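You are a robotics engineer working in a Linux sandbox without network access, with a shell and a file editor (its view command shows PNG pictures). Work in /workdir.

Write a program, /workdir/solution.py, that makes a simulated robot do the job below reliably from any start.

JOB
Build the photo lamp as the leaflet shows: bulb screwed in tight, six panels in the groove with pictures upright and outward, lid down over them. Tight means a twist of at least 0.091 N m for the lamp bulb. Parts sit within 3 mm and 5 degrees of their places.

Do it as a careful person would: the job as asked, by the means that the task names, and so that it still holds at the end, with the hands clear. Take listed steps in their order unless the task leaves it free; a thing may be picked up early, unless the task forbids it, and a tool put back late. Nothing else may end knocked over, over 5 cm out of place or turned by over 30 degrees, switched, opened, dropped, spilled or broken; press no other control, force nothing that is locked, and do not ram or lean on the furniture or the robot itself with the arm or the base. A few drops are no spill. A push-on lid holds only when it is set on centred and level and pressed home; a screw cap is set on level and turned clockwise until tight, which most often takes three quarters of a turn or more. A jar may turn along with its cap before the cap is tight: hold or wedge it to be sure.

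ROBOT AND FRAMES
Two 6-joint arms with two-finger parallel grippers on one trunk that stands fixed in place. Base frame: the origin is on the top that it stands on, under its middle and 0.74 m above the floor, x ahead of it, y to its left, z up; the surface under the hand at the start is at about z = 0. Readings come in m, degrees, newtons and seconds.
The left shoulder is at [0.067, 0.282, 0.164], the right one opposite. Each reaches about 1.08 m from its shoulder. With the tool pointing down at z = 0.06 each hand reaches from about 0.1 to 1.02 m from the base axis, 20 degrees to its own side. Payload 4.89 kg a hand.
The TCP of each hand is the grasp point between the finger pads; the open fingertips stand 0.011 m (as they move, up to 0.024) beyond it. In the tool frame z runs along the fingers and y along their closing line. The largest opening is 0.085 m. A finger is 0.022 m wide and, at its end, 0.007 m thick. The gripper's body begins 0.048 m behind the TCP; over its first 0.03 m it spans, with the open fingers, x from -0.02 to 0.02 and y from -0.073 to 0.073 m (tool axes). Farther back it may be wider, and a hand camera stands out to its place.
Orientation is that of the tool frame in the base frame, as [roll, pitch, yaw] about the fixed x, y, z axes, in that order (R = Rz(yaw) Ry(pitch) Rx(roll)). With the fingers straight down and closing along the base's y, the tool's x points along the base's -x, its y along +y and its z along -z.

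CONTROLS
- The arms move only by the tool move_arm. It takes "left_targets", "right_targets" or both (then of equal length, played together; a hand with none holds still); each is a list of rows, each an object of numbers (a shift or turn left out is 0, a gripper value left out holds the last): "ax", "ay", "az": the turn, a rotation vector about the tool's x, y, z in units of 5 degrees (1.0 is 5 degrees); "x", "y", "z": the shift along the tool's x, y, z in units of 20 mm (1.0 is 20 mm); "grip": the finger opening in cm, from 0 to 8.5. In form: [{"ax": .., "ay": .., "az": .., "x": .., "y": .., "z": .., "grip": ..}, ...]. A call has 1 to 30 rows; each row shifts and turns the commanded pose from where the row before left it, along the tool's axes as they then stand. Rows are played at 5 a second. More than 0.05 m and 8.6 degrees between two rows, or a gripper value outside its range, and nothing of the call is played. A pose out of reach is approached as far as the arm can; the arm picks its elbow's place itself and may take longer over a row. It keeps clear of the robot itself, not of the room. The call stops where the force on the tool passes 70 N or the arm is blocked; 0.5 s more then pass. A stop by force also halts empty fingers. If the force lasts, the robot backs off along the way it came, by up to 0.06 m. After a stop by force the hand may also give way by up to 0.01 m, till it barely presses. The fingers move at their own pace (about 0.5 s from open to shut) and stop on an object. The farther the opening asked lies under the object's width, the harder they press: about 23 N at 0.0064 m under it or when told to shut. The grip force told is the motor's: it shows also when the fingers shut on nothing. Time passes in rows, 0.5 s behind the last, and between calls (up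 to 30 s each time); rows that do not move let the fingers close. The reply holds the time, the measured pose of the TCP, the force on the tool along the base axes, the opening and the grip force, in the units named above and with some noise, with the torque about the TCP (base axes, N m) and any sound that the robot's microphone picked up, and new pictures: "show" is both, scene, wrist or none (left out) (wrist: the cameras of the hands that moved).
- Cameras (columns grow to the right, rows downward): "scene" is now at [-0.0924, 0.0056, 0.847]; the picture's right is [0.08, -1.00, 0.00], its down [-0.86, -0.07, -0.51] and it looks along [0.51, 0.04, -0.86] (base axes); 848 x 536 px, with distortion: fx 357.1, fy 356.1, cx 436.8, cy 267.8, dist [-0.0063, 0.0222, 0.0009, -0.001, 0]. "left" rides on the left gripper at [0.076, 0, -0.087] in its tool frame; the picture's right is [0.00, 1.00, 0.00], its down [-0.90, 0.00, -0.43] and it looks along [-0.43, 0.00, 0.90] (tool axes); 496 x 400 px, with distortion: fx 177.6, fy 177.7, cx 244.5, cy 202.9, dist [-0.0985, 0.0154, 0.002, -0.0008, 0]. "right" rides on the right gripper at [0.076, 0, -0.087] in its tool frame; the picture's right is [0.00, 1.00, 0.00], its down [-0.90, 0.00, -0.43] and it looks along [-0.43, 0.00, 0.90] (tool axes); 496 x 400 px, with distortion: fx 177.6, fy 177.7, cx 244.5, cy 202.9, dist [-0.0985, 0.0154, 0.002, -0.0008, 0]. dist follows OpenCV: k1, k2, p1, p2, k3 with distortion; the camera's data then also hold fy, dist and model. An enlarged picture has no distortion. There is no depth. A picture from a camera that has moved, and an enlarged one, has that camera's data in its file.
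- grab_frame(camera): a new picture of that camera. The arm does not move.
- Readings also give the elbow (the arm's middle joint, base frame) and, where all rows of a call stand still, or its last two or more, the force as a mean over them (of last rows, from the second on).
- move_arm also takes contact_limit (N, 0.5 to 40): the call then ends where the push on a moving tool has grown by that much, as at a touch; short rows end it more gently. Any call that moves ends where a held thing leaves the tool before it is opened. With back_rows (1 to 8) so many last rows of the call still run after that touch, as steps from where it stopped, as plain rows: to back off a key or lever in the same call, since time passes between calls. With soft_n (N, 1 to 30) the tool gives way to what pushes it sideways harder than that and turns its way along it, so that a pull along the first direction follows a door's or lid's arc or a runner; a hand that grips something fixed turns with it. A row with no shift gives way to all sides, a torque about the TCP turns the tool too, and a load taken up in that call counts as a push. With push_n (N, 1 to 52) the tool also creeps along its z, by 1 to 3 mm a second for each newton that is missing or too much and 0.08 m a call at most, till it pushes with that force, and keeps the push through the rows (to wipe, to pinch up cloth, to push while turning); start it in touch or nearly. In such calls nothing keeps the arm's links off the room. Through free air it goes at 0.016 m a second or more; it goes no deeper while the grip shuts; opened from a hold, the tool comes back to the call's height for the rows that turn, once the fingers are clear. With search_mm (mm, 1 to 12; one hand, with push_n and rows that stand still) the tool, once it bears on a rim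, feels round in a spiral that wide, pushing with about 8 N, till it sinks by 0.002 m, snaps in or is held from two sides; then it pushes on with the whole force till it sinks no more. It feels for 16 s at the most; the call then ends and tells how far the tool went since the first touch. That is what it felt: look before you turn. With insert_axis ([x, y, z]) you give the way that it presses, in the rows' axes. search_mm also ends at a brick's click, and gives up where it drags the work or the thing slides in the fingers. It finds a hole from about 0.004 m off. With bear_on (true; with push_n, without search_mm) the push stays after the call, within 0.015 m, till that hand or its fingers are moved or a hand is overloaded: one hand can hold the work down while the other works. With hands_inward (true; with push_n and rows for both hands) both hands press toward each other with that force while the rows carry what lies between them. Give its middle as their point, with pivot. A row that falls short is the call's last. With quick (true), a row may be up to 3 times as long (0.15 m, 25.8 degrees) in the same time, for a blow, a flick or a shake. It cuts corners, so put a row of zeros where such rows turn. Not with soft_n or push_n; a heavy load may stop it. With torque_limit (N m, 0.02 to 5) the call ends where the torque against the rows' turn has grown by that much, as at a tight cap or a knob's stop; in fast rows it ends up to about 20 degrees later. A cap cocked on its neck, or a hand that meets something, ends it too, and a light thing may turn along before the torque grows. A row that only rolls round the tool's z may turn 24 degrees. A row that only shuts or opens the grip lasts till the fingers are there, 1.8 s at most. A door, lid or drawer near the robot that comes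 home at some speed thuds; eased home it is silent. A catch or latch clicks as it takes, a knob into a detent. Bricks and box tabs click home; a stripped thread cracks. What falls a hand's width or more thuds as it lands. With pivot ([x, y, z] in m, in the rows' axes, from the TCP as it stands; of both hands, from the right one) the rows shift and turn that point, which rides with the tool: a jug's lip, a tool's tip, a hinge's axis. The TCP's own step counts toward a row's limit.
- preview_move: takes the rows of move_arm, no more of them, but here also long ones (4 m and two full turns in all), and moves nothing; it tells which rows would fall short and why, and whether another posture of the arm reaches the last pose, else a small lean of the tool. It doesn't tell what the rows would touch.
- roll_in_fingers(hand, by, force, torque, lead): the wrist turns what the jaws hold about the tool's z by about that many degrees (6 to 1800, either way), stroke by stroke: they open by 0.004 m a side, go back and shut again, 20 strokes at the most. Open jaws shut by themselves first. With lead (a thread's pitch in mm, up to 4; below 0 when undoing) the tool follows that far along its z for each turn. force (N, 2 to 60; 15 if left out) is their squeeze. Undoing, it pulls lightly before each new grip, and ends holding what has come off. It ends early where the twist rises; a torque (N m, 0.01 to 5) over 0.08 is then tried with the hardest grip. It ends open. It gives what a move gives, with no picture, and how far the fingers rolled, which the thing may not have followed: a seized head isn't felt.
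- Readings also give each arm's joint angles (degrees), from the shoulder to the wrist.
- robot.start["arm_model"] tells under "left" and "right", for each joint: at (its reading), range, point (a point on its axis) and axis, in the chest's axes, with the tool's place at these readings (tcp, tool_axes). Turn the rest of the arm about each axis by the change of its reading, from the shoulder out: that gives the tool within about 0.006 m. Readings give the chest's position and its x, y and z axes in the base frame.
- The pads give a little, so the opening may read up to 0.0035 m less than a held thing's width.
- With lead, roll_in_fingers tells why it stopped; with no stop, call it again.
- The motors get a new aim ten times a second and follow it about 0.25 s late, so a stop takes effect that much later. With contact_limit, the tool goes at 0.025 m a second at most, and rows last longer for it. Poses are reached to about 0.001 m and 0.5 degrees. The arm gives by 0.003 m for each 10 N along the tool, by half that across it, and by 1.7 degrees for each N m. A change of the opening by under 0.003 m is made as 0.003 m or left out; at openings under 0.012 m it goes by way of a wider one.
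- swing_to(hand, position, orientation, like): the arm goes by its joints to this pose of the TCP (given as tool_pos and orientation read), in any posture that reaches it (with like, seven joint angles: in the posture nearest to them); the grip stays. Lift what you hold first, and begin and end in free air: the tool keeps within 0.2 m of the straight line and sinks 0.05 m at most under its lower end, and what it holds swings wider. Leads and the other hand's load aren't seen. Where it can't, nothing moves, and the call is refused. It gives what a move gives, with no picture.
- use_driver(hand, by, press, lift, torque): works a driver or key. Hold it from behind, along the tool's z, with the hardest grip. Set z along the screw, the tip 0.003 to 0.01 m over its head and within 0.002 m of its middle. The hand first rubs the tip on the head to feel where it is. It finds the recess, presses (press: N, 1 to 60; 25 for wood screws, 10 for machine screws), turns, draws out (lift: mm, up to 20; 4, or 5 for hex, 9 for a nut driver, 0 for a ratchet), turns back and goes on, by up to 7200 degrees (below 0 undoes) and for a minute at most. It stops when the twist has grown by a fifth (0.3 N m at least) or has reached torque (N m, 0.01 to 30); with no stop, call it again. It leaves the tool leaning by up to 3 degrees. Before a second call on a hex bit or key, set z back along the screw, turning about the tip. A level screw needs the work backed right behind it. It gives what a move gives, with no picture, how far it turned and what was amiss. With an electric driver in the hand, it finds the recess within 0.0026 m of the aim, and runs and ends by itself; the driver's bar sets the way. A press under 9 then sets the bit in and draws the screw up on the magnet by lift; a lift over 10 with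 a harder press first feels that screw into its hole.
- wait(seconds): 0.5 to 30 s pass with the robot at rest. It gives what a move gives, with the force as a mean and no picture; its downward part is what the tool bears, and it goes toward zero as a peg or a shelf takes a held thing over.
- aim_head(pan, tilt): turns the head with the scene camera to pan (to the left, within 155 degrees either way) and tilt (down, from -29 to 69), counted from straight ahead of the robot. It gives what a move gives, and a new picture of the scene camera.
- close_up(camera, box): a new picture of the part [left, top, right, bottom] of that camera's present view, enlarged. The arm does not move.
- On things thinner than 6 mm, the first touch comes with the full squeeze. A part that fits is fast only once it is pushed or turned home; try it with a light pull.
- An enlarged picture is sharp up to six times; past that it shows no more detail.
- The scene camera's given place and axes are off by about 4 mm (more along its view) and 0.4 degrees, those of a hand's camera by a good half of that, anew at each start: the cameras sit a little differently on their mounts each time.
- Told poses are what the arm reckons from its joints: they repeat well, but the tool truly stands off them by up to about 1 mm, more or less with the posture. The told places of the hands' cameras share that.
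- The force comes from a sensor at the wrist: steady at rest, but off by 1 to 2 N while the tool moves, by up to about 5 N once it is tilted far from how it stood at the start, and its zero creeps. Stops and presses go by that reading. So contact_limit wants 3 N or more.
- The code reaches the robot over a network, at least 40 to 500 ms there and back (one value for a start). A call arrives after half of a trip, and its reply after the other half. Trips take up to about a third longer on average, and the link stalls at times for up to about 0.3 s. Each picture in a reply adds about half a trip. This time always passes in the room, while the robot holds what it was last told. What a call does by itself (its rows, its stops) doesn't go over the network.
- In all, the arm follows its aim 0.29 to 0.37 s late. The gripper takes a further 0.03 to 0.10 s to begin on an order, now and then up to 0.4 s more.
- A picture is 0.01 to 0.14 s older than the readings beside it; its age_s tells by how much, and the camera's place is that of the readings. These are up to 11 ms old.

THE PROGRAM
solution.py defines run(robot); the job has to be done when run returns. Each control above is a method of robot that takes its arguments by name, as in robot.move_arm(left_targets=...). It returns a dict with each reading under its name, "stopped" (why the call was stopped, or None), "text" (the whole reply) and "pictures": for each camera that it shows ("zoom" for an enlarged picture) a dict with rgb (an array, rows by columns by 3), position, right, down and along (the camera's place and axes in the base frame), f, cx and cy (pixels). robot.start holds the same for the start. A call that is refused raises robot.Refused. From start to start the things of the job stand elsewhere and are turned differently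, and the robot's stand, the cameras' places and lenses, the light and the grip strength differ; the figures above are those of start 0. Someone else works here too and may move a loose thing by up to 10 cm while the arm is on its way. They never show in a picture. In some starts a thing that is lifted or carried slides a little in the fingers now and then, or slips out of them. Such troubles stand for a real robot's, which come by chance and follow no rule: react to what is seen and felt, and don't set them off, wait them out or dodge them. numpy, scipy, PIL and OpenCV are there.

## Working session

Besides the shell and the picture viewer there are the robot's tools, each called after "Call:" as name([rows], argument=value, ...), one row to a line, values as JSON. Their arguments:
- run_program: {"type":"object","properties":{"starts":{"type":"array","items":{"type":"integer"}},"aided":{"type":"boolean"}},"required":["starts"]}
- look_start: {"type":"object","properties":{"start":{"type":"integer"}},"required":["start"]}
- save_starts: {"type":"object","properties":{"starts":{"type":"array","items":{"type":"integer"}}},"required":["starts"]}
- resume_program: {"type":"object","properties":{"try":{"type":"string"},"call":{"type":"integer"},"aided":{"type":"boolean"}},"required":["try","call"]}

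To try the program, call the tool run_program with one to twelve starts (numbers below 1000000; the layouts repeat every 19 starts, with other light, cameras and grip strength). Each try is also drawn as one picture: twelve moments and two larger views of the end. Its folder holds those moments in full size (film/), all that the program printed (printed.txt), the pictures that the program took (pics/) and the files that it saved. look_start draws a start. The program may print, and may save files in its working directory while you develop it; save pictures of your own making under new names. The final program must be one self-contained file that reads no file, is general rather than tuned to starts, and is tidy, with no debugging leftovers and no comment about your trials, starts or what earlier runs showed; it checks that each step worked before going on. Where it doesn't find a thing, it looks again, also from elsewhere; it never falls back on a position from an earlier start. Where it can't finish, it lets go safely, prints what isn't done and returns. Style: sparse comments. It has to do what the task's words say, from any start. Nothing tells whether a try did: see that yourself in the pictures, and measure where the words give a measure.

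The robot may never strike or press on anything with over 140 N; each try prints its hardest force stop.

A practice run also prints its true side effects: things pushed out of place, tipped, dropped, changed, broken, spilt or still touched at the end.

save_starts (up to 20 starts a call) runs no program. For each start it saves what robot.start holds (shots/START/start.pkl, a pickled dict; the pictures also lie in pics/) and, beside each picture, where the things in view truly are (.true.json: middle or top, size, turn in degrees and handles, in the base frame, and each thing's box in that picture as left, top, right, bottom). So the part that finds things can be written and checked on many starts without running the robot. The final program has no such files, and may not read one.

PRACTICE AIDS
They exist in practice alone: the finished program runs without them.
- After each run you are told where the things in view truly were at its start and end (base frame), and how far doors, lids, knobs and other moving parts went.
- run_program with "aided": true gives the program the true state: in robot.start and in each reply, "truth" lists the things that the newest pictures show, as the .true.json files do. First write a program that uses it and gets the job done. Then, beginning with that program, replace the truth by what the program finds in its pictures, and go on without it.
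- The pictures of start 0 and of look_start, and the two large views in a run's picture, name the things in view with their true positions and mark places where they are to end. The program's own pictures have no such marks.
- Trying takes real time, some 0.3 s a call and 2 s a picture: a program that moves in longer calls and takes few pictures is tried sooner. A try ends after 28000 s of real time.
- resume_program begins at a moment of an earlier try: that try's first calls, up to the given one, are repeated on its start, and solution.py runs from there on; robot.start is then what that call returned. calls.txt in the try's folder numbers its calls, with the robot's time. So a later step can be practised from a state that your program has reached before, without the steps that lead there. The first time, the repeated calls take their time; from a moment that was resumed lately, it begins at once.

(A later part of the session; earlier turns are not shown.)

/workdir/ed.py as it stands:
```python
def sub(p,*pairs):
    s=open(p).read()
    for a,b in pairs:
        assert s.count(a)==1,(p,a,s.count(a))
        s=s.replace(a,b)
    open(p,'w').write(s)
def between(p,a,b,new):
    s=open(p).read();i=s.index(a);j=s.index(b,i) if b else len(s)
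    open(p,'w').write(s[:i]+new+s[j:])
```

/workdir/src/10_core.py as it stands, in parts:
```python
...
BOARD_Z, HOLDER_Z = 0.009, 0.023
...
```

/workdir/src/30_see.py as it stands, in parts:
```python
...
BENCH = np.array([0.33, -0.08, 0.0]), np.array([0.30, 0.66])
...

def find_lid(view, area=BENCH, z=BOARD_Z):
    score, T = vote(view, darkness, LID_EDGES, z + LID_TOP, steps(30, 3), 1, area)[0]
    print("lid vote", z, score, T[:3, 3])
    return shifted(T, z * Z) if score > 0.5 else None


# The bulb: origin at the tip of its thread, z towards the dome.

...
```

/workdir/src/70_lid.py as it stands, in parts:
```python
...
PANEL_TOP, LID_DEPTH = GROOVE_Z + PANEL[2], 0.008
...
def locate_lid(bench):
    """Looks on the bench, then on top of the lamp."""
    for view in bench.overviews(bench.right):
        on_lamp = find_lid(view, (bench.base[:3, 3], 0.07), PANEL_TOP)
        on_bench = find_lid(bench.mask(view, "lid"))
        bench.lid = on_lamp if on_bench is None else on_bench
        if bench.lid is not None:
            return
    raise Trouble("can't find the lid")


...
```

```bash
cd /workdir && cat src/60_panels.py src/63_loose.py src/66_leans.py; cat s2.sh
```

```text
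# ---------------------------------------------------------------- the panels

# Tool poses in a panel's axes, the upright ones first.
PANEL_GRASPS = [downward(0.064 * Z, yaw) @ pose(R=turn(tilt * Y)) for tilt in (0, -12, -22, -30, 12, 22) for yaw in (0, 180)]
PANEL_OPENING = 0.025
DEPTH = PLATE_Z - GROOVE_Z
OVER = 0.12
SLIDE_PER_OFFSET = 4.0


def clears(bench, arm, T, margin):
    return bench.fits(arm, [shifted(T, z * Z) for z in (0, 0.06, OVER)], margin)


def hindered(bench, k):
    """Whether a loose panel lies where the fingers would go at this holder."""
    return any(finger_room(holder(bench.board, k) @ PANEL_GRASPS[0], skin_of(T), 0.0, PANEL_OPENING) < 0.002 for T, _ in bench.loose)


def plan_panel(bench, face):
    """An arm, a holder and a grasp that suit both the holder and the groove."""
    order = sorted(bench.waiting, key=lambda k: (HOLDERS[k][0], -HOLDERS[k][1]))
    for holders in ([k for k in order if k not in bench.failed and not hindered(bench, k)], order):
        for margin, arm, G in product((0.012, 0.004), (bench.left, bench.right), PANEL_GRASPS):
            if clears(bench, arm, groove(bench.base, face) @ G, margin):
                for k in holders:
                    if clears(bench, arm, holder(bench.board, k) @ G, margin):
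                        return arm, k, G
    raise Trouble("no panel can be brought to the groove")


def hover_over_board(bench, arm, place, grip=None):
    """Goes to a pose in the board's axes and measures the board from there."""
    for _ in range(5):
        bench.go(arm, bench.board @ place, grip)
        if bench.see_board(arm) and gap(arm.aim, bench.board @ place)[0] < 0.005:
            return
    raise Trouble("the panel board does not stay in place")


def pick_panel(bench, arm, k, G):
    """Lifts a panel out of its holder and measures it against the bare board; tells whether it sits as it was gripped."""
    hover_over_board(bench, arm, shifted(holder(np.eye(4), k) @ G, 0.068 * Z), PANEL_OPENING)
    T = holder(bench.board, k)
    arm.settle(shifted(T @ G, 0.06 * Z))
    bench.failed.append(k)
    try:
        if arm.feel(T @ G):
            raise Trouble("something is in the way of the fingers at the panel")
        arm.close_on("panel", T, PANEL[1])
    finally:
        if arm.load or (bench.failed.count(k) > 1 and not hindered(bench, k)):
            bench.waiting.remove(k)
    arm.held = inv(G) @ pose((T @ G - arm.tool)[2, 3] * Z)
    out, up = shifted(arm.aim, 0.02 * Z), shifted(arm.aim, (OVER + 0.003) * Z)
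    arm.play(route(arm.aim, out, step=0.005) + route(out, up, step=0.02))
    arm.move(shifted(up, -0.027 * np.sign(HOLDERS[k][0] + 0.001) * bench.board[:3, 0]), step=0.015)
    view = look_at_foot(bench, arm)
    arm.held = inv(arm.tool) @ panel_sideways(view, arm.thing)
    if centre_foot(arm, view, 0.0012):
        return True
    arm.held = pose(np.clip(SLIDE_PER_OFFSET * panel_foot(view, arm.thing), 0, 0.04) * Z) @ arm.held
    return False


def look_at_foot(bench, arm):
    return bench.look(arm, apply(arm.thing, corners([-0.045, -0.01, 0], [0.045, 0.01, 0.05])), past=("load", "panels"))


def centre_foot(arm, view, limit):
    """Corrects the held panel along its width, if its foot shows within this limit of its place."""
    off = panel_foot(view, arm.thing)
    print("held panel", off * 1000)
    if abs(off) < limit:
        arm.held = arm.held @ pose(np.sign(apply(inv(arm.thing), view.eye)[0]) * off * X)
    return abs(off) < limit


def regrip_panel(bench, arm, face):
    """Stands the panel on the base's rim between loosened fingers, which squares it, and grips it afresh."""
    def depth():
        return (arm.tool[2, 3] - PLATE_Z) - PANEL_GRASPS[0][2, 3]

    rim = groove(bench.base, face) @ pose([0, 0.005, DEPTH])
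    arm.move(shifted(arm.aim, 0.02 * Z))
    arm.settle(shifted(rim, (arm.thing - rim)[2, 3] * Z) @ inv(arm.held))
    touched = arm.feel(shifted(rim, 0.006 * Z) @ inv(arm.held), 4.0, 0.003) or arm.feel(shifted(arm.tool, -(depth() + 0.008) * Z), 4.0, 0.002)
    print("stands", depth() * 1000, (inv(rim) @ arm.thing)[:3, 3] * 1000)
    if not touched or depth() > 0.05:
        raise Trouble("the panel does not find the base's rim")
    T = shifted(arm.thing, (rim - arm.thing)[2, 3] / arm.tool[2, 2] * arm.tool[:3, 2])
    arm.let_go(0.01)
    arm.feel(backed(arm.tool, depth() / arm.tool[2, 2]), 4.0, 0.002)
    arm.close_on("panel", T, PANEL[1])
    arm.move(shifted(arm.aim, 0.008 * Z))
    centre_foot(arm, look_at_foot(bench, arm), 0.008)


def insert_panel(bench, arm, face):
    """Lowers the panel into the groove, feeling round for it if need be; tells whether it reached the floor."""
    def tool_for(height):
        return groove(bench.base, face) @ pose(height * Z) @ inv(arm.held)

    def foot():
        return (inv(groove(bench.base, face)) @ arm.thing)[:3, 3]

    touched = any(arm.feel(tool_for(DEPTH + height), 4.0, step) for height, step in ((0.007, 0.004), (0.004, 0.002), (0.0015, 0.002)))
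    print("foot", foot() * 1000)
    if not touched and not arm.feel(shifted(arm.tool, -(foot()[2] + 0.004) * Z), 4.0, 0.001):
        raise Trouble("the groove is not where it was")
    print("foot after", foot() * 1000)
    if 0.008 < foot()[2] < DEPTH + 0.005:
        arm.search()
        print("foot searched", foot() * 1000)
    return foot()[2] < 0.006


def seat_panel(bench, arm, face, sure):
    """Sets the held panel into the groove; unless its place in the fingers is sure, it is gripped afresh first."""
    def over():
        return groove(bench.base, face) @ pose(OVER * Z) @ inv(arm.held)

    for _ in range(5):
        bench.go(arm, over())
        view = bench.look(arm, np.vstack([base_hull(bench.base), panel_hull(arm.thing)[:4]]))
        if bench.see_base(arm, view) and gap(arm.aim, over())[0] < 0.004:
            break
    arm.settle(shifted(over(), -0.008 * Z))
    if not (sure and panel_foot(view, arm.thing) < 0.0015 and insert_panel(bench, arm, face)):
        print("REGRIP")
        regrip_panel(bench, arm, face)
        arm.settle(shifted(over(), (DEPTH + 0.008 - OVER) * Z))
        if not insert_panel(bench, arm, face):
            raise Trouble("a panel does not enter the groove")
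    arm.let_go(0.016)
    bench.filled.append(face)
    arm.move(shifted(arm.aim, 0.07 * Z), step=0.01)


# ---------------------------------------------------------------- panels that have come loose

def side_grasp(face, along, tilt, flip):
    """Tool pose across a panel's width, coming from one of its faces."""
    return pinch(along * Z, np.c_[-flip * face * Z, flip * X, -face * Y], tilt, SIDE_DEPTH, PANEL[0])


SIDE_DEPTH = 0.008
SIDE_GRASPS = [side_grasp(face, along, tilt, flip) for tilt in (0, 15, -15, 30, -30, 45, -45)
               for along in (0.045, 0.032, 0.058, 0.018, 0.072, 0.008, 0.082) for face in (1, -1) for flip in (face, -face)]
CORNER_GRASPS = [shifted(G, [x, 0, z]) for x, z in product((0, 0.02, -0.02, 0.029, -0.029), (0.01, 0.024)) for G in PANEL_GRASPS]
END_FOR_END = pose(PANEL[2] * Z, turn(180 * Y))
FOOT_GRASPS = [END_FOR_END @ G for G in PANEL_GRASPS]


def span(G):
    """How wide a panel is between the fingers of this grasp."""
    return PANEL[np.abs(G[:2, 1]).argmax()]


def look_round(bench, place, offset, spread):
    """Pictures of a place on the bench from up to three sides."""
    arms = (bench.left, bench.right)
    arm = next((arm for arm in arms if bench.fits(arm, [downward(place + 0.3 * Z, 0)])), arms[int(place[1] < 0)])
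    views = []
    for swing in (0, 120, 120):
        with suppress(Blocked):
            bench.go(arm, bench.stand(arm, place, offset, swing), 0.085)
            views.append(bench.look(arm, place + corners([-spread, -spread, 0], [spread, spread, 0.07])))
            views[-1].hidden.append(leaflet_points(bench.leaflet))
    return views


def spot_panel(bench, views, place):
    """Finds a loose panel in these pictures and measures it from nearby; tells whether there was one."""
    cover, T = search_panel(views, place, 0.17)
    print("search", place, len(views), cover, middle_of(T))
    if cover < 0.08:
        return False
    for view in views:
        view.hidden.append(panel_hull(T, 0.004))
    place = middle_of(T) * [1, 1, 0]
    views = look_round(bench, place, [0.04, 0, -0.19], 0.064)
    if len(views) > 1:
        cover, T = search_panel(views, place, 0.024)
        T, fit = fit_panel(views, T)
        print("LOOSE", cover, middle_of(T), T[:3, 1], T[:3, 2], fit.share, fit.count)
        if cover > 0.1 and fit.share > 0.55 and fit.count > 35:
            T = shifted(T, -min(skin_of(T)[:, 2].min(), 0) * Z)
            righting = read_panel(views, T)
            bench.loose.append((T, False) if righting is None else (T @ righting, True))
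    return True


def locate_loose(bench):
    """Looks for the panels that are in no holder and no groove, first where things went wrong."""
    places = [middle_of(T) for T, _ in bench.loose] + [bench.mishap, bench.board[:3, 3], bench.base[:3, 3], *LOOKOUTS]
    bench.loose = []
    for place in (np.array([x, y, 0.0]) for x, y, *_ in places):
        views = look_round(bench, place, [0, 0, -0.3], 0.2)
        for _ in range(3):
            if len(views) < 2 or not spot_panel(bench, views, place):
                break
            if len(bench.panels()) == 6:
                return


def surroundings(bench, panel):
    """Points on the tops of the things that the fingers may meet beside this panel."""
    board = [grid(steps(0.075, 0.003), steps(0.098, 0.003), [BOARD_Z])]
    board += [grid(steps(0.009, 0.003), steps(0.036, 0.003), [HOLDER_Z]) + h for h in HOLDERS]
    base = [outline(hexagon(r, PLATE_Z), 30)[:, :3] for r in np.arange(RIM, 0.01, -0.003)]
    base += [circle(BULB_R, z, 20)[:, :3] for z in np.arange(PLATE_Z, BULB_HOME + BULB_LENGTH, 0.004)]
    parts = [apply(bench.board, np.vstack(board)), apply(bench.base, np.vstack(base)), leaflet_points(bench.leaflet, 0.008),
             grid(steps(0.12, 0.004), steps(0.12, 0.004), [0.0]) + middle_of(panel) * [1, 1, 0]]
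    parts += [skin_of(T) for T in bench.panels() if not np.allclose(T, panel)]
    if bench.lid is not None:
        parts.append(apply(bench.lid, LID_EDGES[:, :3]))
    points = np.vstack(parts)
    return points[np.linalg.norm(points - middle_of(panel), axis=1) < 0.15]


def seating_grasps(bench, arm, face):
    return [G for G in PANEL_GRASPS if clears(bench, arm, groove(bench.base, face) @ G, 0.006)]


def loose_grasps(T):
    """Tool poses with their spans. Side grasps also come as for the panel rolled level about its lower long edge."""
    grasps = [(T @ G, span(G)) for G in PANEL_GRASPS + SIDE_GRASPS + FOOT_GRASPS]
    grasps += [(end @ G, PANEL[1]) for G in CORNER_GRASPS for end in (T, T @ END_FOR_END)]
    roll, edge = wrap(heading(T[2, 1::-1] * [1, -1]), 180), pose(-np.sign(T[2, 0]) * PANEL[0] / 2 * X)
    if 3 < abs(roll) < 30:
        grasps += [(T @ edge @ flat(0, 0, roll) @ inv(edge) @ G, PANEL[0]) for G in SIDE_GRASPS]
    return [(grasp, width) for grasp, width in grasps if grasp[2, 2] < -0.7]


def plan_loose(bench, T, points, seaters):
    """An arm, a grasp and its span, or None. A hand that takes the panel by its sides passes it to one of the seaters."""
    for (margin, short), (grasp, width) in product(((0.0015, 0), (0.0015, SIDE_DEPTH), (-0.001, SIDE_DEPTH)), loose_grasps(T)):
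        by_sides = width == PANEL[0]
        if finger_room(backed(grasp, short * by_sides), points, width, width + SPARE) > margin:
            for arm in map(bench.other, seaters) if by_sides else seaters:
                if bench.fits(arm, [grasp, backed(grasp, 0.06), shifted(grasp, 0.06 * Z), shifted(grasp, 0.135 * Z)]):
                    return arm, grasp, width
    return None


def pick_loose(bench, T, arm, grasp, width):
    """The fingers go down till they touch what the panel lies on."""
    bench.go(arm, shifted(backed(grasp, 0.06), 0.03 * Z), width + SPARE)
    arm.settle(backed(grasp, 0.06))
    arm.refused.append(grasp)
    if arm.feel(backed(grasp, 0.015), 4.0):
        raise Trouble("something is in the way of the fingers at the panel")
    arm.feel(backed(grasp, -0.002), 4.0, 0.0015)
    print("loose grasp", (inv(grasp) @ arm.tool)[:3, 3] * 1000, arm.read("wrist_force"))
    arm.close_on("panel", T, width)
    arm.refused.pop()
    centre_in_fingers(arm)
    bench.loose = [item for item in bench.loose if item[0] is not T]
    bench.waiting = [k for k in bench.waiting if not np.allclose(holder(bench.board, k), T)]
    out = shifted(arm.aim, 0.025 * Z)
    arm.play(route(arm.aim, out, step=0.004) + route(out, shifted(out, 0.11 * Z), step=0.015))


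def drag_loose(bench, T, seaters):
    """Sets the shut fingers on a panel that can't be gripped and draws it towards open space; tells whether it could."""
    points, skin = surroundings(bench, T), skin_of(T)
    tops = points[points[:, 2] > 0.003]

    def openness(way):
        return sum(np.minimum(cdist(skin[::7, :2] + share * way[:2], tops[:, :2]).min(1, initial=1), 0.02).mean() for share in (0.3, 1))

    ways = sorted((0.045 * turn(yaw * Z) @ X for yaw in range(0, 360, 20)), key=openness, reverse=True)[:8]
    ways.sort(key=lambda way: (sum(np.linalg.norm(middle_of(T) + way - aim) < 0.02 for aim in bench.drags),
                               plan_loose(bench, shifted(T, way), points, seaters) is None))
    spot = middle_of(T) + PANEL[1] / 2 * Z if abs(T[2, 1]) > 0.75 else skin[skin[:, 2] > skin[:, 2].max() - 0.004].mean(0)
    for way, tilt, arm, yaw in product(ways, (0, 15, -15, 30, -30), (bench.left, bench.right), range(0, 360, 30)):
        first = pinch(spot, downward(spot, yaw)[:3, :3], tilt, 0.0, 0.0)
        path = [shifted(first, share * way + height * Z) for share, height in ((0, 0.08), (0, 0), (0.5, 0), (1, 0), (1, 0.08))]
        if all(finger_room(P, points, 0.0, 0.0) > 0.002 for P in path) and bench.fits(arm, path):
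            print("DRAG", arm.name, way, tilt, yaw)
            bench.drags.append(middle_of(T) + way)
            bench.go(arm, path[0], 0.0)
            if arm.feel(shifted(first, 0.008 * Z), 4.0) or not arm.feel(shifted(first, -0.006 * Z), 4.0, 0.0015):
                raise Trouble("the loose panel is not where it was")
            arm.wipe(way)
            show(arm, "wiped")
            arm.move(shifted(arm.aim, 0.08 * Z))
            return True
    return False


def fetch_loose(bench, face):
    """Picks up a loose panel, or one that it leans on. One that is hemmed in waits its turn, unless it is on the base."""
    seaters = [arm for arm in (bench.left, bench.right) if seating_grasps(bench, arm, face)]
    for _ in range(4):
        locate_loose(bench)
        last = all(hindered(bench, k) for k in bench.waiting)
        for T, known in bench.loose + [(holder(bench.board, k), True) for k in bench.waiting if last]:
            plan = plan_loose(bench, T, surroundings(bench, T), seaters)
            if plan:
                print("PLAN", plan[0].name, plan[2], (inv(T) @ plan[1])[:3, 3], plan[1][:3, 2], known)
                bench.picture_known = known
                return pick_loose(bench, T, *plan)
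        urgent = [T for T, _ in bench.loose
                  if last or cdist(skin_of(T), [bench.base[:3, 3] + (PLATE_Z + 0.01) * Z]).min() < RIM]
        if not any(drag_loose(bench, T, seaters) for T in urgent):
            return


def centre_in_fingers(arm):
    """Closing fingers centre a panel, and turn it flat if they close on its faces."""
    if arm.thickness == PANEL[1]:
        arm.held = pose(R=align(arm.held[:3, 1], np.sign(arm.held[1, 1]) * Y)) @ arm.held
    arm.held = shifted(arm.held, -middle_of(arm.held)[1] * Y)


def see_held_panel(bench, arm):
    """Measures the panel in the ways that the fingers leave it free; gives the pictures if it showed clearly."""
    by_faces = arm.thickness == PANEL[1]
    guesses = [shifted(T, d * arm.tool[:3, 0]) for T in arm.slides(0.03 if by_faces else 0.005) for d in steps(0.007, 0.007)]
    slack = (0.003, 0.0001, 0.003, 0.2, 4, 0.2) if by_faces else (0.0002, 0.003, 0.003, 4, 0.5, 3)
    views = [bench.look(watcher, np.vstack([panel_hull(T, 0.004) for T in guesses]), past=("load", "panels", "bulb"))
             for watcher in (arm, bench.other(arm))]
    views[1].hidden = views[0].own if by_faces else []
    return views if arm.accept(fit_panel(views, T, slack, (12, 6, 3, 2)) for T in guesses) else []


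def show_held_panel(bench, arm):
    """Shows the faces to the other hand's camera till it is clear how the panel is held, and where the picture's top is."""
    shows = [backed(side_grasp(face, 0.045, tilt, flip), 0.03) for tilt in (40, 15) for flip in (1, -1) for face in (1, -1)]
    for G in sorted(shows, key=lambda G: (arm.held @ G)[2, 2] > 0.1):
        with suppress(Blocked):
            bench.meet(arm, [G])
            views = see_held_panel(bench, arm)
            righting = read_panel(views, arm.thing)
            if righting is not None:
                arm.held, bench.picture_known = arm.held @ righting, True
            if views and bench.picture_known:
                return


def pass_panel(bench, giver, face):
    """From its sides the other hand takes the panel by the top, or else by the foot; from an end by the sides."""
    taker = bench.other(giver)
    grasps = seating_grasps(bench, taker, face) + FOOT_GRASPS[:2] if giver.thickness == PANEL[0] else SIDE_GRASPS[:4]
    G = bench.meet(giver, grasps)
    print("PASS", taker.name, G[:3, 3], G[:3, 2])
    see_held_panel(bench, giver)
    taker.take_from(giver, G, span(G))
    centre_in_fingers(taker)
    return taker


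def fit_a_panel(bench):
    """The three sides opposite the switch come first."""
    face = next(face for face in (bench.switch + np.array([3, 2, 4, 1, 5, 0])) % 6 if face not in bench.filled)
    if bench.carrier() is None and len(bench.filled) + len(bench.waiting) < 6:
        fetch_loose(bench, face)
    arm = bench.carrier()
    if arm is None:
        arm, k, G = plan_panel(bench, face)
        print("PANEL", face, arm.name, k, turn_of(G[:3, :3]))
        bench.picture_known = True
        return seat_panel(bench, arm, face, pick_panel(bench, arm, k, G))
    for passes in range(6):
        if not (passes and bench.picture_known):
            show_held_panel(bench, arm)
        by_top = bench.picture_known and arm.thickness == PANEL[1] and arm.held[2, 2] < 0 and abs(inv(arm.held)[0, 3]) < 0.008
        if by_top and clears(bench, arm, groove(bench.base, face) @ inv(arm.held), 0.002):
            return seat_panel(bench, arm, face, False)
        arm = pass_panel(bench, arm, face)
    raise Trouble("can't get hold of the panel by its top")


# ---------------------------------------------------------------- panels that lean

def see_leans(bench, arm, swing=0):
    """Looks down into the lamp: how far the top of each panel lies outward of its place."""
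    for _ in range(3):
        bench.go(arm, bench.stand(arm, bench.base[:3, 3], [-0.072, 0, -0.16], swing), PANEL_OPENING)
        view = bench.look(arm, base_hull(bench.base, 0.11))
        before = bench.base
        if bench.see_base(arm, view) and gap(before, bench.base)[0] < 0.006:
            view.hidden = []
            leans, clearness = np.array([panel_lean(view, groove(bench.base, face)) for face in range(6)]).T
            print("LEANS", arm.name, leans * 1000, clearness.round(1), bench.base[:2, 3])
            return leans
    raise Trouble("can't see into the lamp")


def right_panel(bench, arm, face, lean, past):
    """A panel tips over till a wall of the groove holds it. Tipped fully one way, its foot lies at the other wall;
    nudged from there just past upright, it rests on that wall."""
    def tool_for(y, z=0.041):
        return groove(bench.base, face) @ pose([0, y, z]) @ G

    G = next((G for G in PANEL_GRASPS if bench.fits(arm, [groove(bench.base, face) @ pose(z * Z) @ G for z in (0.041, 0.071)], 0.008)), None)
    if G is None:
        return
    bench.go(arm, tool_for(0, 0.071), PANEL_OPENING)
    arm.settle(tool_for(0, 0.055))
    side, play = np.sign(lean), (arm.width - PANEL[1]) / 2
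    if not arm.feel(tool_for(0)):
        if abs(lean) < 0.004:
            arm.settle(tool_for(side * play))
            arm.settle(tool_for(side * (play + 0.0043)), 0.001)
        arm.settle(tool_for(-side * (play - 0.002)), 0.002)
        arm.settle(tool_for(-side * (play + past)), 0.0007)
        print("nudged", face, lean * 1000, ((inv(groove(bench.base, face)) @ arm.tool)[1, 3] + side * play) * 1000)
        arm.move(shifted(arm.aim, side * 0.003 * groove(bench.base, face)[:3, 1]), step=0.0003)
    arm.play(route(arm.aim, tool_for(0)) + route(tool_for(0), tool_for(0, 0.071)))


def right_the_panels(bench, arm):
    """Gives the leans that are left. A last look from the opposite side evens out the camera's errors."""
    leans = see_leans(bench, arm)
    for past, allowed in ((0.0008, 0.0016), (0.0012, 0.0018), (0.0016, 0.002), (0.001, 0.0022), (0.0018, 0.0024)):
        if np.abs(leans).max() < allowed:
            break
        for face in np.argsort(leans):
            if abs(leans[face]) >= allowed:
                right_panel(bench, arm, face, leans[face], past)
        leans = see_leans(bench, arm)
    first = bench.base
    leans = (leans + see_leans(bench, arm, 180)) / 2
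    bench.base = shifted(bench.base, (first - bench.base)[:3, 3] / 2)
    return leans


#!/bin/bash
r=$1; shift; for s in "$@"; do N=100 ./sum.sh $r $s | grep -v "^in\|LOOSE\|REGRIP\|PASS\|BULB\|FALLEN plan" | sed 's/Trouble with/T/; s/slipped out of the fingers/SLIP/; s/something is in the way of the fingers/INWAY/; s/^\(#[0-9]* PLAN [a-z]* [0-9.]*\).*\] /\1 /; s/^\(#[0-9]* LID CHECK [^]]*\]\).*\] /\1 /' | cut -c1-100; done
```

```bash
cd /workdir && python - <<'E'
from ed import *
sub('src/30_see.py',('def find_lid(view, area=BENCH, z=BOARD_Z):','def find_lid(view, area=BENCH, z=BOARD_Z, least=0.5):'),('if score > 0.5 else None\n\n\n# The bulb','if score > least else None\n\n\n# The bulb'))
sub('src/70_lid.py',('(bench.base[:3, 3], 0.07), PANEL_TOP)','(bench.base[:3, 3], 0.07), PANEL_TOP, 0.38)'))
E
./build.sh drop.py; cat sum.sh; cat lg.sh
```

```text
#!/bin/bash
# sum.sh run [starts] : troubles and key events
r=$(printf %03d $1); shift
for d in $( [ $# -gt 0 ] && for s in "$@"; do echo runs/${r}_start$s; done || ls -d runs/${r}_*); do echo "== $d"
awk '/^  #/{n=$1} /^(Trouble|CRASH|Not done|The lamp|REGRIP|BULB|LID CHECK|FALLEN|LOOSE|PLAN|DRAG|PASS)/{print n,$0} /^FAIL/{sub(/FAIL run /,"");print "   in",$0}' $d/out.txt | sed 's/  */ /g; s/\([0-9]\.[0-9][0-9][0-9]\)[0-9]*/\1/g' | cut -c1-170 | uniq -f1 -c | sed 's/^ *1 //; s/^ *//' | head -${N:-22}; done
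#!/bin/bash
# lg.sh run start from to : log between call numbers
awk -v a=$3 -v b=$4 '/^  #/{n=substr($1,2)+0} n>=a&&n<=b' /workdir/runs/$(printf %03d $1)_start$2/out.txt | grep -v "^  look" | sed 's/stopped in row \([0-9]*\) ([a-z]* hand): the force on the tool changed.*/TOUCH\1/; s/stopped in row \([0-9]*\) ([a-z]* hand): /STOP\1 /; s/  */ /g; s/\[ /[/g; s/ \]/]/g; s/, /,/g; s/ t [0-9.]* / /; s/\([0-9]\.[0-9]\{4\}\)[0-9]*/\1/g' | cut -c1-${5:-190}
```

Call:
run_program(starts=[52,53,44,55,57,58,59,60])

```text
start 52: the program ran to its end; ended at 1197 s after 577 calls; force stops 0; side effects: none; picture: runs/031_start52/film.png
truly, at the start (base frame, m): photo lamp base middle [0.255, -0.124, 0.02], turned 167.0 degrees; photo panel middle [0.174, 0.128, 0.054], turned -91.0 degrees; photo panel middle [0.226, 0.127, 0.054], turned -91.0 degrees; photo panel middle [0.284, 0.127, 0.054], turned -91.0 degrees; photo panel middle [0.173, 0.028, 0.054], turned -91.0 degrees; photo panel middle [0.226, 0.027, 0.054], turned -91.0 degrees; photo panel middle [0.283, 0.027, 0.054], turned -91.0 degrees; photo lamp lid middle [0.246, -0.471, 0.026], turned -22.0 degrees; lamp bulb middle [0.271, -0.266, 0.022], turned 129.0 degrees; photo lamp leaflet middle [0.521, -0.165, 0.133], turned -97.0 degrees; folded cleaning cloth middle [0.89, 0.26, 0.13], turned 180.0 degrees; panel board middle [0.226, 0.077, 0.012], turned -91.0 degrees
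truly, at the end (base frame, m): photo lamp base middle [0.253, -0.125, 0.02], turned 168.0 degrees; photo panel middle [0.243, -0.18, 0.057], turned -12.0 degrees; photo panel middle [0.296, -0.162, 0.057], turned 48.0 degrees; photo panel middle [0.307, -0.107, 0.057], turned 108.0 degrees; photo panel middle [0.2, -0.143, 0.057], turned -72.0 degrees; photo panel middle [0.212, -0.088, 0.057], turned -132.0 degrees; photo panel middle [0.264, -0.07, 0.057], turned 168.0 degrees; photo lamp lid middle [0.254, -0.125, 0.111], turned -12.0 degrees; lamp bulb middle [0.253, -0.125, 0.06], turned 99.0 degrees; photo lamp leaflet middle [0.521, -0.165, 0.133], turned -97.0 degrees

start 53: the program ran to its end; ended at 1297 s after 632 calls; force stops 0; side effects: none; picture: runs/031_start53/film.png
truly, at the start (base frame, m): photo lamp base middle [0.274, -0.098, 0.02], turned -81.0 degrees; photo panel middle [0.233, 0.167, 0.054], turned -81.0 degrees; photo panel middle [0.285, 0.176, 0.054], turned -81.0 degrees; photo panel middle [0.342, 0.185, 0.054], turned -81.0 degrees; photo panel middle [0.249, 0.068, 0.054], turned -81.0 degrees; photo panel middle [0.301, 0.077, 0.054], turned -81.0 degrees; photo panel middle [0.358, 0.086, 0.054], turned -81.0 degrees; photo lamp lid middle [0.308, -0.405, 0.026], turned 175.0 degrees; lamp bulb middle [0.309, -0.262, 0.022], turned -117.0 degrees; photo lamp leaflet middle [0.576, -0.033, 0.133], turned -77.0 degrees; panel board middle [0.293, 0.126, 0.012], turned -81.0 degrees; lid board middle [0.283, -0.336, 0.012], turned -91.0 degrees
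truly, at the end (base frame, m): photo lamp base middle [0.276, -0.099, 0.02], turned -81.0 degrees; photo panel middle [0.331, -0.09, 0.057], turned 99.0 degrees; photo panel middle [0.295, -0.046, 0.057], turned 159.0 degrees; photo panel middle [0.241, -0.055, 0.057], turned -142.0 degrees; photo panel middle [0.311, -0.142, 0.057], turned 39.0 degrees; photo panel middle [0.256, -0.151, 0.057], turned -21.0 degrees; photo panel middle [0.22, -0.107, 0.057], turned -81.0 degrees; photo lamp lid middle [0.277, -0.098, 0.111], turned 159.0 degrees; lamp bulb middle [0.276, -0.099, 0.06], turned 118.0 degrees; photo lamp leaflet middle [0.576, -0.033, 0.133], turned -77.0 degrees

start 44: the program ran to its end; ended at 1607 s after 813 calls; force stops 0; side effects: none; picture: runs/031_start44/film.png
truly, at the start (base frame, m): photo lamp base middle [0.29, -0.003, 0.02], turned -88.0 degrees; photo panel middle [0.242, 0.25, 0.054], turned -88.0 degrees; photo panel middle [0.295, 0.252, 0.054], turned -88.0 degrees; photo panel middle [0.352, 0.253, 0.054], turned -88.0 degrees; photo panel middle [0.246, 0.15, 0.054], turned -88.0 degrees; photo panel middle [0.298, 0.152, 0.054], turned -88.0 degrees; photo panel middle [0.356, 0.153, 0.054], turned -88.0 degrees; photo lamp lid middle [0.243, -0.309, 0.024], turned -123.0 degrees; lamp bulb middle [0.285, -0.189, 0.022], turned -112.0 degrees; photo lamp leaflet middle [0.578, -0.022, 0.133], turned -96.0 degrees; folded cleaning cloth middle [0.94, 0.41, 0.13], turned 180.0 degrees; lid board middle [0.314, -0.233, 0.012], turned -96.0 degrees
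truly, at the end (base frame, m): photo lamp base middle [0.283, -0.001, 0.02], turned -88.0 degrees; photo panel middle [0.339, 0.001, 0.057], turned 92.0 degrees; photo panel middle [0.309, 0.049, 0.057], turned 152.0 degrees; photo panel middle [0.254, 0.047, 0.057], turned -148.0 degrees; photo panel middle [0.313, -0.049, 0.057], turned 32.0 degrees; photo panel middle [0.256, -0.051, 0.057], turned -28.0 degrees; photo panel middle [0.227, -0.002, 0.057], turned -88.0 degrees; photo lamp lid middle [0.283, -0.002, 0.111], turned -89.0 degrees

start 55: the program ran to its end; ended at 1358 s after 690 calls; force stops 0; side effects: none; picture: runs/031_start55/film.png
truly, at the start (base frame, m): photo lamp base middle [0.285, -0.041, 0.02], turned 108.0 degrees; photo panel middle [0.188, 0.218, 0.054], turned -88.0 degrees; photo panel middle [0.24, 0.22, 0.054], turned -88.0 degrees; photo panel middle [0.298, 0.222, 0.054], turned -88.0 degrees; photo panel middle [0.191, 0.118, 0.054], turned -88.0 degrees; photo panel middle [0.244, 0.12, 0.054], turned -88.0 degrees; photo panel middle [0.301, 0.122, 0.054], turned -88.0 degrees; photo lamp lid middle [0.22, -0.346, 0.026], turned -23.0 degrees; lamp bulb middle [0.296, -0.221, 0.022], turned -82.0 degrees; photo lamp leaflet middle [0.507, -0.108, 0.133], turned -85.0 degrees; folded cleaning cloth middle [0.89, 0.36, 0.13], turned 180.0 degrees; lid board middle [0.258, -0.267, 0.012], turned -89.0 degrees; panel board middle [0.242, 0.17, 0.012], turned -88.0 degrees
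truly, at the end (base frame, m): photo lamp base middle [0.284, -0.04, 0.02], turned 108.0 degrees; photo panel middle [0.231, -0.058, 0.057], turned -72.0 degrees; photo panel middle [0.273, -0.094, 0.057], turned -12.0 degrees; photo panel middle [0.295, 0.015, 0.057], turned 168.0 degrees; photo panel middle [0.242, -0.003, 0.057], turned -132.0 degrees; photo panel middle [0.338, -0.023, 0.057], turned 108.0 degrees; photo panel middle [0.325, -0.078, 0.057], turned 48.0 degrees; photo lamp lid middle [0.285, -0.039, 0.111], turned -12.0 degrees; lamp bulb middle [0.284, -0.04, 0.06], turned 120.0 degrees; photo lamp leaflet middle [0.507, -0.108, 0.133], turned -85.0 degrees

start 57: the program ran to its end; ended at 961 s after 513 calls; force stops 0; side effects: none; picture: runs/031_start57/film.png
truly, at the start (base frame, m): photo lamp base middle [0.227, 0.008, 0.02], turned -19.0 degrees; photo panel middle [0.142, 0.278, 0.054], turned -92.0 degrees; photo panel middle [0.195, 0.276, 0.054], turned -92.0 degrees; photo panel middle [0.252, 0.274, 0.054], turned -92.0 degrees; photo panel middle [0.138, 0.178, 0.054], turned -92.0 degrees; photo panel middle [0.19, 0.176, 0.054], turned -92.0 degrees; photo panel middle [0.248, 0.174, 0.054], turned -92.0 degrees; photo lamp lid middle [0.153, -0.249, 0.026], turned -4.0 degrees; lamp bulb middle [0.142, -0.13, 0.043], turned -89.0 degrees; photo lamp leaflet middle [0.489, -0.005, 0.133], turned -83.0 degrees; panel board middle [0.193, 0.226, 0.012], turned -92.0 degrees
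truly, at the end (base frame, m): photo lamp base middle [0.22, 0.005, 0.02], turned -19.0 degrees; photo panel middle [0.201, -0.048, 0.057], turned -19.0 degrees; photo panel middle [0.165, -0.005, 0.057], turned -79.0 degrees; photo panel middle [0.183, 0.047, 0.057], turned -139.0 degrees; photo panel middle [0.238, 0.058, 0.057], turned 161.0 degrees; photo panel middle [0.275, 0.015, 0.057], turned 101.0 degrees; photo panel middle [0.257, -0.037, 0.057], turned 41.0 degrees; photo lamp lid middle [0.22, 0.004, 0.111], turned 41.0 degrees

start 58: the program ran to its end; ended at 1442 s after 622 calls; force stops 1, the hardest at 70 N; side effects: none; picture: runs/031_start58/film.png
truly, at the start (base frame, m): photo lamp base middle [0.271, -0.186, 0.02], turned 146.0 degrees; photo panel middle [0.189, 0.077, 0.054], turned -92.0 degrees; photo panel middle [0.242, 0.075, 0.054], turned -92.0 degrees; photo panel middle [0.299, 0.073, 0.054], turned -92.0 degrees; photo panel middle [0.186, -0.023, 0.054], turned -92.0 degrees; photo panel middle [0.238, -0.025, 0.054], turned -92.0 degrees; photo panel middle [0.295, -0.027, 0.054], turned -92.0 degrees; photo lamp lid middle [0.229, -0.521, 0.026], turned -73.0 degrees; lamp bulb middle [0.18, -0.326, 0.043], turned -92.0 degrees; photo lamp leaflet middle [0.495, -0.088, 0.133], turned -92.0 degrees; panel board middle [0.24, 0.025, 0.012], turned -92.0 degrees
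truly, at the end (base frame, m): photo lamp base middle [0.27, -0.187, 0.02], turned 146.0 degrees; photo panel middle [0.239, -0.234, 0.057], turned -34.0 degrees; photo panel middle [0.301, -0.14, 0.057], turned 146.0 degrees; photo panel middle [0.245, -0.137, 0.057], turned -154.0 degrees; photo panel middle [0.215, -0.182, 0.057], turned -94.0 degrees; photo panel middle [0.296, -0.237, 0.057], turned 26.0 degrees; photo panel middle [0.326, -0.19, 0.057], turned 86.0 degrees; photo lamp lid middle [0.27, -0.188, 0.111], turned -95.0 degrees; photo lamp leaflet middle [0.495, -0.088, 0.133], turned -92.0 degrees

start 59: the program ran to its end; ended at 1133 s after 516 calls; force stops 0; side effects: none; picture: runs/031_start59/film.png
truly, at the start (base frame, m): photo lamp base middle [0.29, -0.136, 0.02], turned 83.0 degrees; photo panel middle [0.174, 0.134, 0.054], turned -88.0 degrees; photo panel middle [0.226, 0.136, 0.054], turned -88.0 degrees; photo panel middle [0.284, 0.139, 0.054], turned -88.0 degrees; photo panel middle [0.178, 0.034, 0.054], turned -88.0 degrees; photo panel middle [0.23, 0.036, 0.054], turned -88.0 degrees; photo panel middle [0.288, 0.039, 0.054], turned -88.0 degrees; photo lamp lid middle [0.232, -0.482, 0.026], turned 81.0 degrees; photo lamp leaflet middle [0.526, -0.219, 0.133], turned -93.0 degrees; folded cleaning cloth middle [0.89, 0.26, 0.13], turned 180.0 degrees; panel board middle [0.229, 0.086, 0.012], turned -88.0 degrees
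truly, at the end (base frame, m): photo lamp base middle [0.289, -0.132, 0.02], turned 81.0 degrees; photo panel middle [0.233, -0.123, 0.057], turned -99.0 degrees; photo panel middle [0.253, -0.177, 0.057], turned -39.0 degrees; photo panel middle [0.217, 0.195, 0.017], turned 11.0 degrees; photo panel middle [0.268, -0.078, 0.057], turned -159.0 degrees; photo panel middle [0.324, -0.088, 0.057], turned 141.0 degrees; photo panel middle [0.29, 0.038, 0.054], turned -88.0 degrees; photo lamp lid middle [0.232, -0.482, 0.026], turned 81.0 degrees; lamp bulb middle [0.289, -0.132, 0.06], turned 28.0 degrees; photo lamp leaflet middle [0.526, -0.219, 0.133], turned -93.0 degrees

start 60: the program ran to its end; ended at 1155 s after 535 calls; force stops 0; side effects: none; picture: runs/031_start60/film.png
truly, at the start (base frame, m): photo lamp base middle [0.299, -0.077, 0.02], turned -79.0 degrees; photo panel middle [0.217, 0.176, 0.054], turned -87.0 degrees; photo panel middle [0.27, 0.18, 0.054], turned -87.0 degrees; photo panel middle [0.327, 0.183, 0.054], turned -87.0 degrees; photo panel middle [0.223, 0.076, 0.054], turned -87.0 degrees; photo panel middle [0.276, 0.08, 0.054], turned -87.0 degrees; photo panel middle [0.333, 0.083, 0.054], turned -87.0 degrees; photo lamp lid middle [0.322, -0.426, 0.026], turned 25.0 degrees; lamp bulb middle [0.34, -0.248, 0.022], turned -125.0 degrees; photo lamp leaflet middle [0.56, -0.21, 0.133], turned -90.0 degrees; panel board middle [0.273, 0.13, 0.012], turned -87.0 degrees; lid board middle [0.3, -0.325, 0.012], turned -93.0 degrees
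truly, at the end (base frame, m): photo lamp base middle [0.299, -0.073, 0.02], turned -78.0 degrees; photo panel middle [0.354, -0.062, 0.057], turned 102.0 degrees; photo panel middle [0.316, -0.019, 0.057], turned 162.0 degrees; photo panel middle [0.261, -0.032, 0.057], turned -138.0 degrees; photo panel middle [0.337, -0.114, 0.057], turned 42.0 degrees; photo panel middle [0.282, -0.126, 0.057], turned -18.0 degrees; photo panel middle [0.245, -0.086, 0.057], turned -78.0 degrees; photo lamp lid middle [0.299, -0.073, 0.111], turned 103.0 degrees; lamp bulb middle [0.299, -0.073, 0.06], turned 126.0 degrees; photo lamp leaflet middle [0.56, -0.21, 0.133], turned -90.0 degrees
```

```bash
cd /workdir; ./s2.sh 31 52 53 44 55 57 58 59 60
```

```text
== runs/031_start52
#41 T the bulb: the bulb has moved
#73 T the bulb: the fingers missed the bulb
#189 FALLEN ('panel', 1) [ 0.198 -0.074 0.195]
#193 T panel 2 of 6: the panel SLIP
#214 PLAN right 0.059 False
#247 T panel 2 of 6: INWAY at the panel
#271 PLAN right 0.059 True
#391 FALLEN ('panel', 5) [ 0.259 -0.009 0.195]
#395 T panel 6 of 6: the panel SLIP
#417 PLAN right 0.059 True
#574 LID CHECK [ 0.912 -0.050 0.462] 0.663
#577 The lamp is built.
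== runs/031_start53
#188 FALLEN ('panel', 2) [ 0.295 -0.046 0.149]
#190 T panel 3 of 6: the panel SLIP
#212 PLAN left 0.004 False
#318 T panel 6 of 6: the panel SLIP
#340 PLAN left 0.004 False
#497 FALLEN ('lid', 0) [ 0.283 -0.138 0.175]
#501 T the lid: the lid SLIP
#629 LID CHECK [1.007 0.411 1.108] 0.752
#632 The lamp is built.
== runs/031_start44
#198 FALLEN ('panel', 3) [0.299 0.152 0.195]
#200 T panel 4 of 6: the panel SLIP
#222 PLAN right 0.059 False
#280 T panel 5 of 6: the panel SLIP
#303 PLAN left 0.004 False
#503 T the lid: the lid has moved
#616 T the lid: the lid has moved
#671 T the lid: the right arm fell short of its aim
#730 FALLEN ('lid', 0) [0.285 0.000 0.171]
#734 T the lid: the lid SLIP
#744 T the lid: the lid has moved
#754 T the lid: the lid has moved
#764 T the lid: the lid has moved
#810 LID CHECK [ 0.161 -0.142 0.878] 0.730
#813 The lamp is built.
== runs/031_start55
#41 T the bulb: the bulb has moved
#180 FALLEN ('panel', 1) [ 0.239 -0.000 0.174]
#182 T panel 2 of 6: the panel SLIP
#205 PLAN left 0.004 False
#273 FALLEN ('panel', 3) [0.273 0.044 0.194]
#277 T panel 4 of 6: the panel SLIP
#346 T panel 5 of 6: the panel SLIP
#378 PLAN right 0.059 True
#387 T panel 5 of 6: the fingers missed the panel
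#420 PLAN left 0.004 False
#510 DRAG left [-0.042 -0.015 0. ] 0 300
#534 PLAN left 0.059 True
#687 LID CHECK [0.687 0.790 0.973] 0.766
#690 The lamp is built.
== runs/031_start57
#126 FALLEN ('panel', 0) [0.246 0.058 0.195]
#130 T panel 1 of 6: the panel SLIP
#152 PLAN right 0.059 True
#422 FALLEN ('lid', 0) [0.223 0.007 0.155]
#426 T the lid: the lid SLIP
#437 T the lid: the lid has moved
#448 T the lid: the lid has moved
#494 LID CHECK [-0.012 -1.611 1.144] 0.652
#510 LID CHECK [-0.122 -0.406 1.008] 0.625
#513 The lamp is built.
== runs/031_start58
#169 FALLEN ('panel', 2) [ 0.283 -0.196 0.195 ]
#173 T panel 3 of 6: the panel SLIP
#293 FALLEN ('panel', 4) [ 0.315 -0.160 0.196]
#297 T panel 5 of 6: the panel SLIP
#330 PLAN right 0.059 True
#399 DRAG left [-0.007 0.044 0. ] 0 0
#423 PLAN right 0.059 False
#432 T panel 6 of 6: the fingers missed the panel
#454 PLAN left 0.059 False
#602 LID CHECK [1.778 0.530 0.399] 0.677
#619 LID CHECK [ 0.587 -1.052 0.428] 0.681
#622 The lamp is built.
== runs/031_start59
#148 FALLEN ('panel', 0) [0.171 0.134 0.195]
#150 T panel 1 of 6: the panel SLIP
#172 PLAN left 0.004 False
#316 FALLEN ('panel', 4) [0.272 0.047 0.195]
#320 T panel 5 of 6: the panel SLIP
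#342 PLAN right 0.059 True
#367 T panel 5 of 6: INWAY at the panel
#389 T panel 5 of 6: INWAY at the panel
#412 T panel 5 of 6: INWAY at the panel
#435 T panel 5 of 6: INWAY at the panel
#458 T panel 5 of 6: INWAY at the panel
#481 T panel 5 of 6: INWAY at the panel
#504 T panel 5 of 6: INWAY at the panel
#510 Not done: panel 5 of 6, and all that follows it in the leaflet.
== runs/031_start60
#133 FALLEN ('panel', 0) [ 0.329 -0.009 0.198]
#137 T panel 1 of 6: the panel SLIP
#158 PLAN right 0.059 True
#432 FALLEN ('lid', 0) [ 0.302 -0.111 0.174]
#436 T the lid: the lid SLIP
#532 LID CHECK [0.226 0.752 0.814] 0.711
#535 The lamp is built.
```

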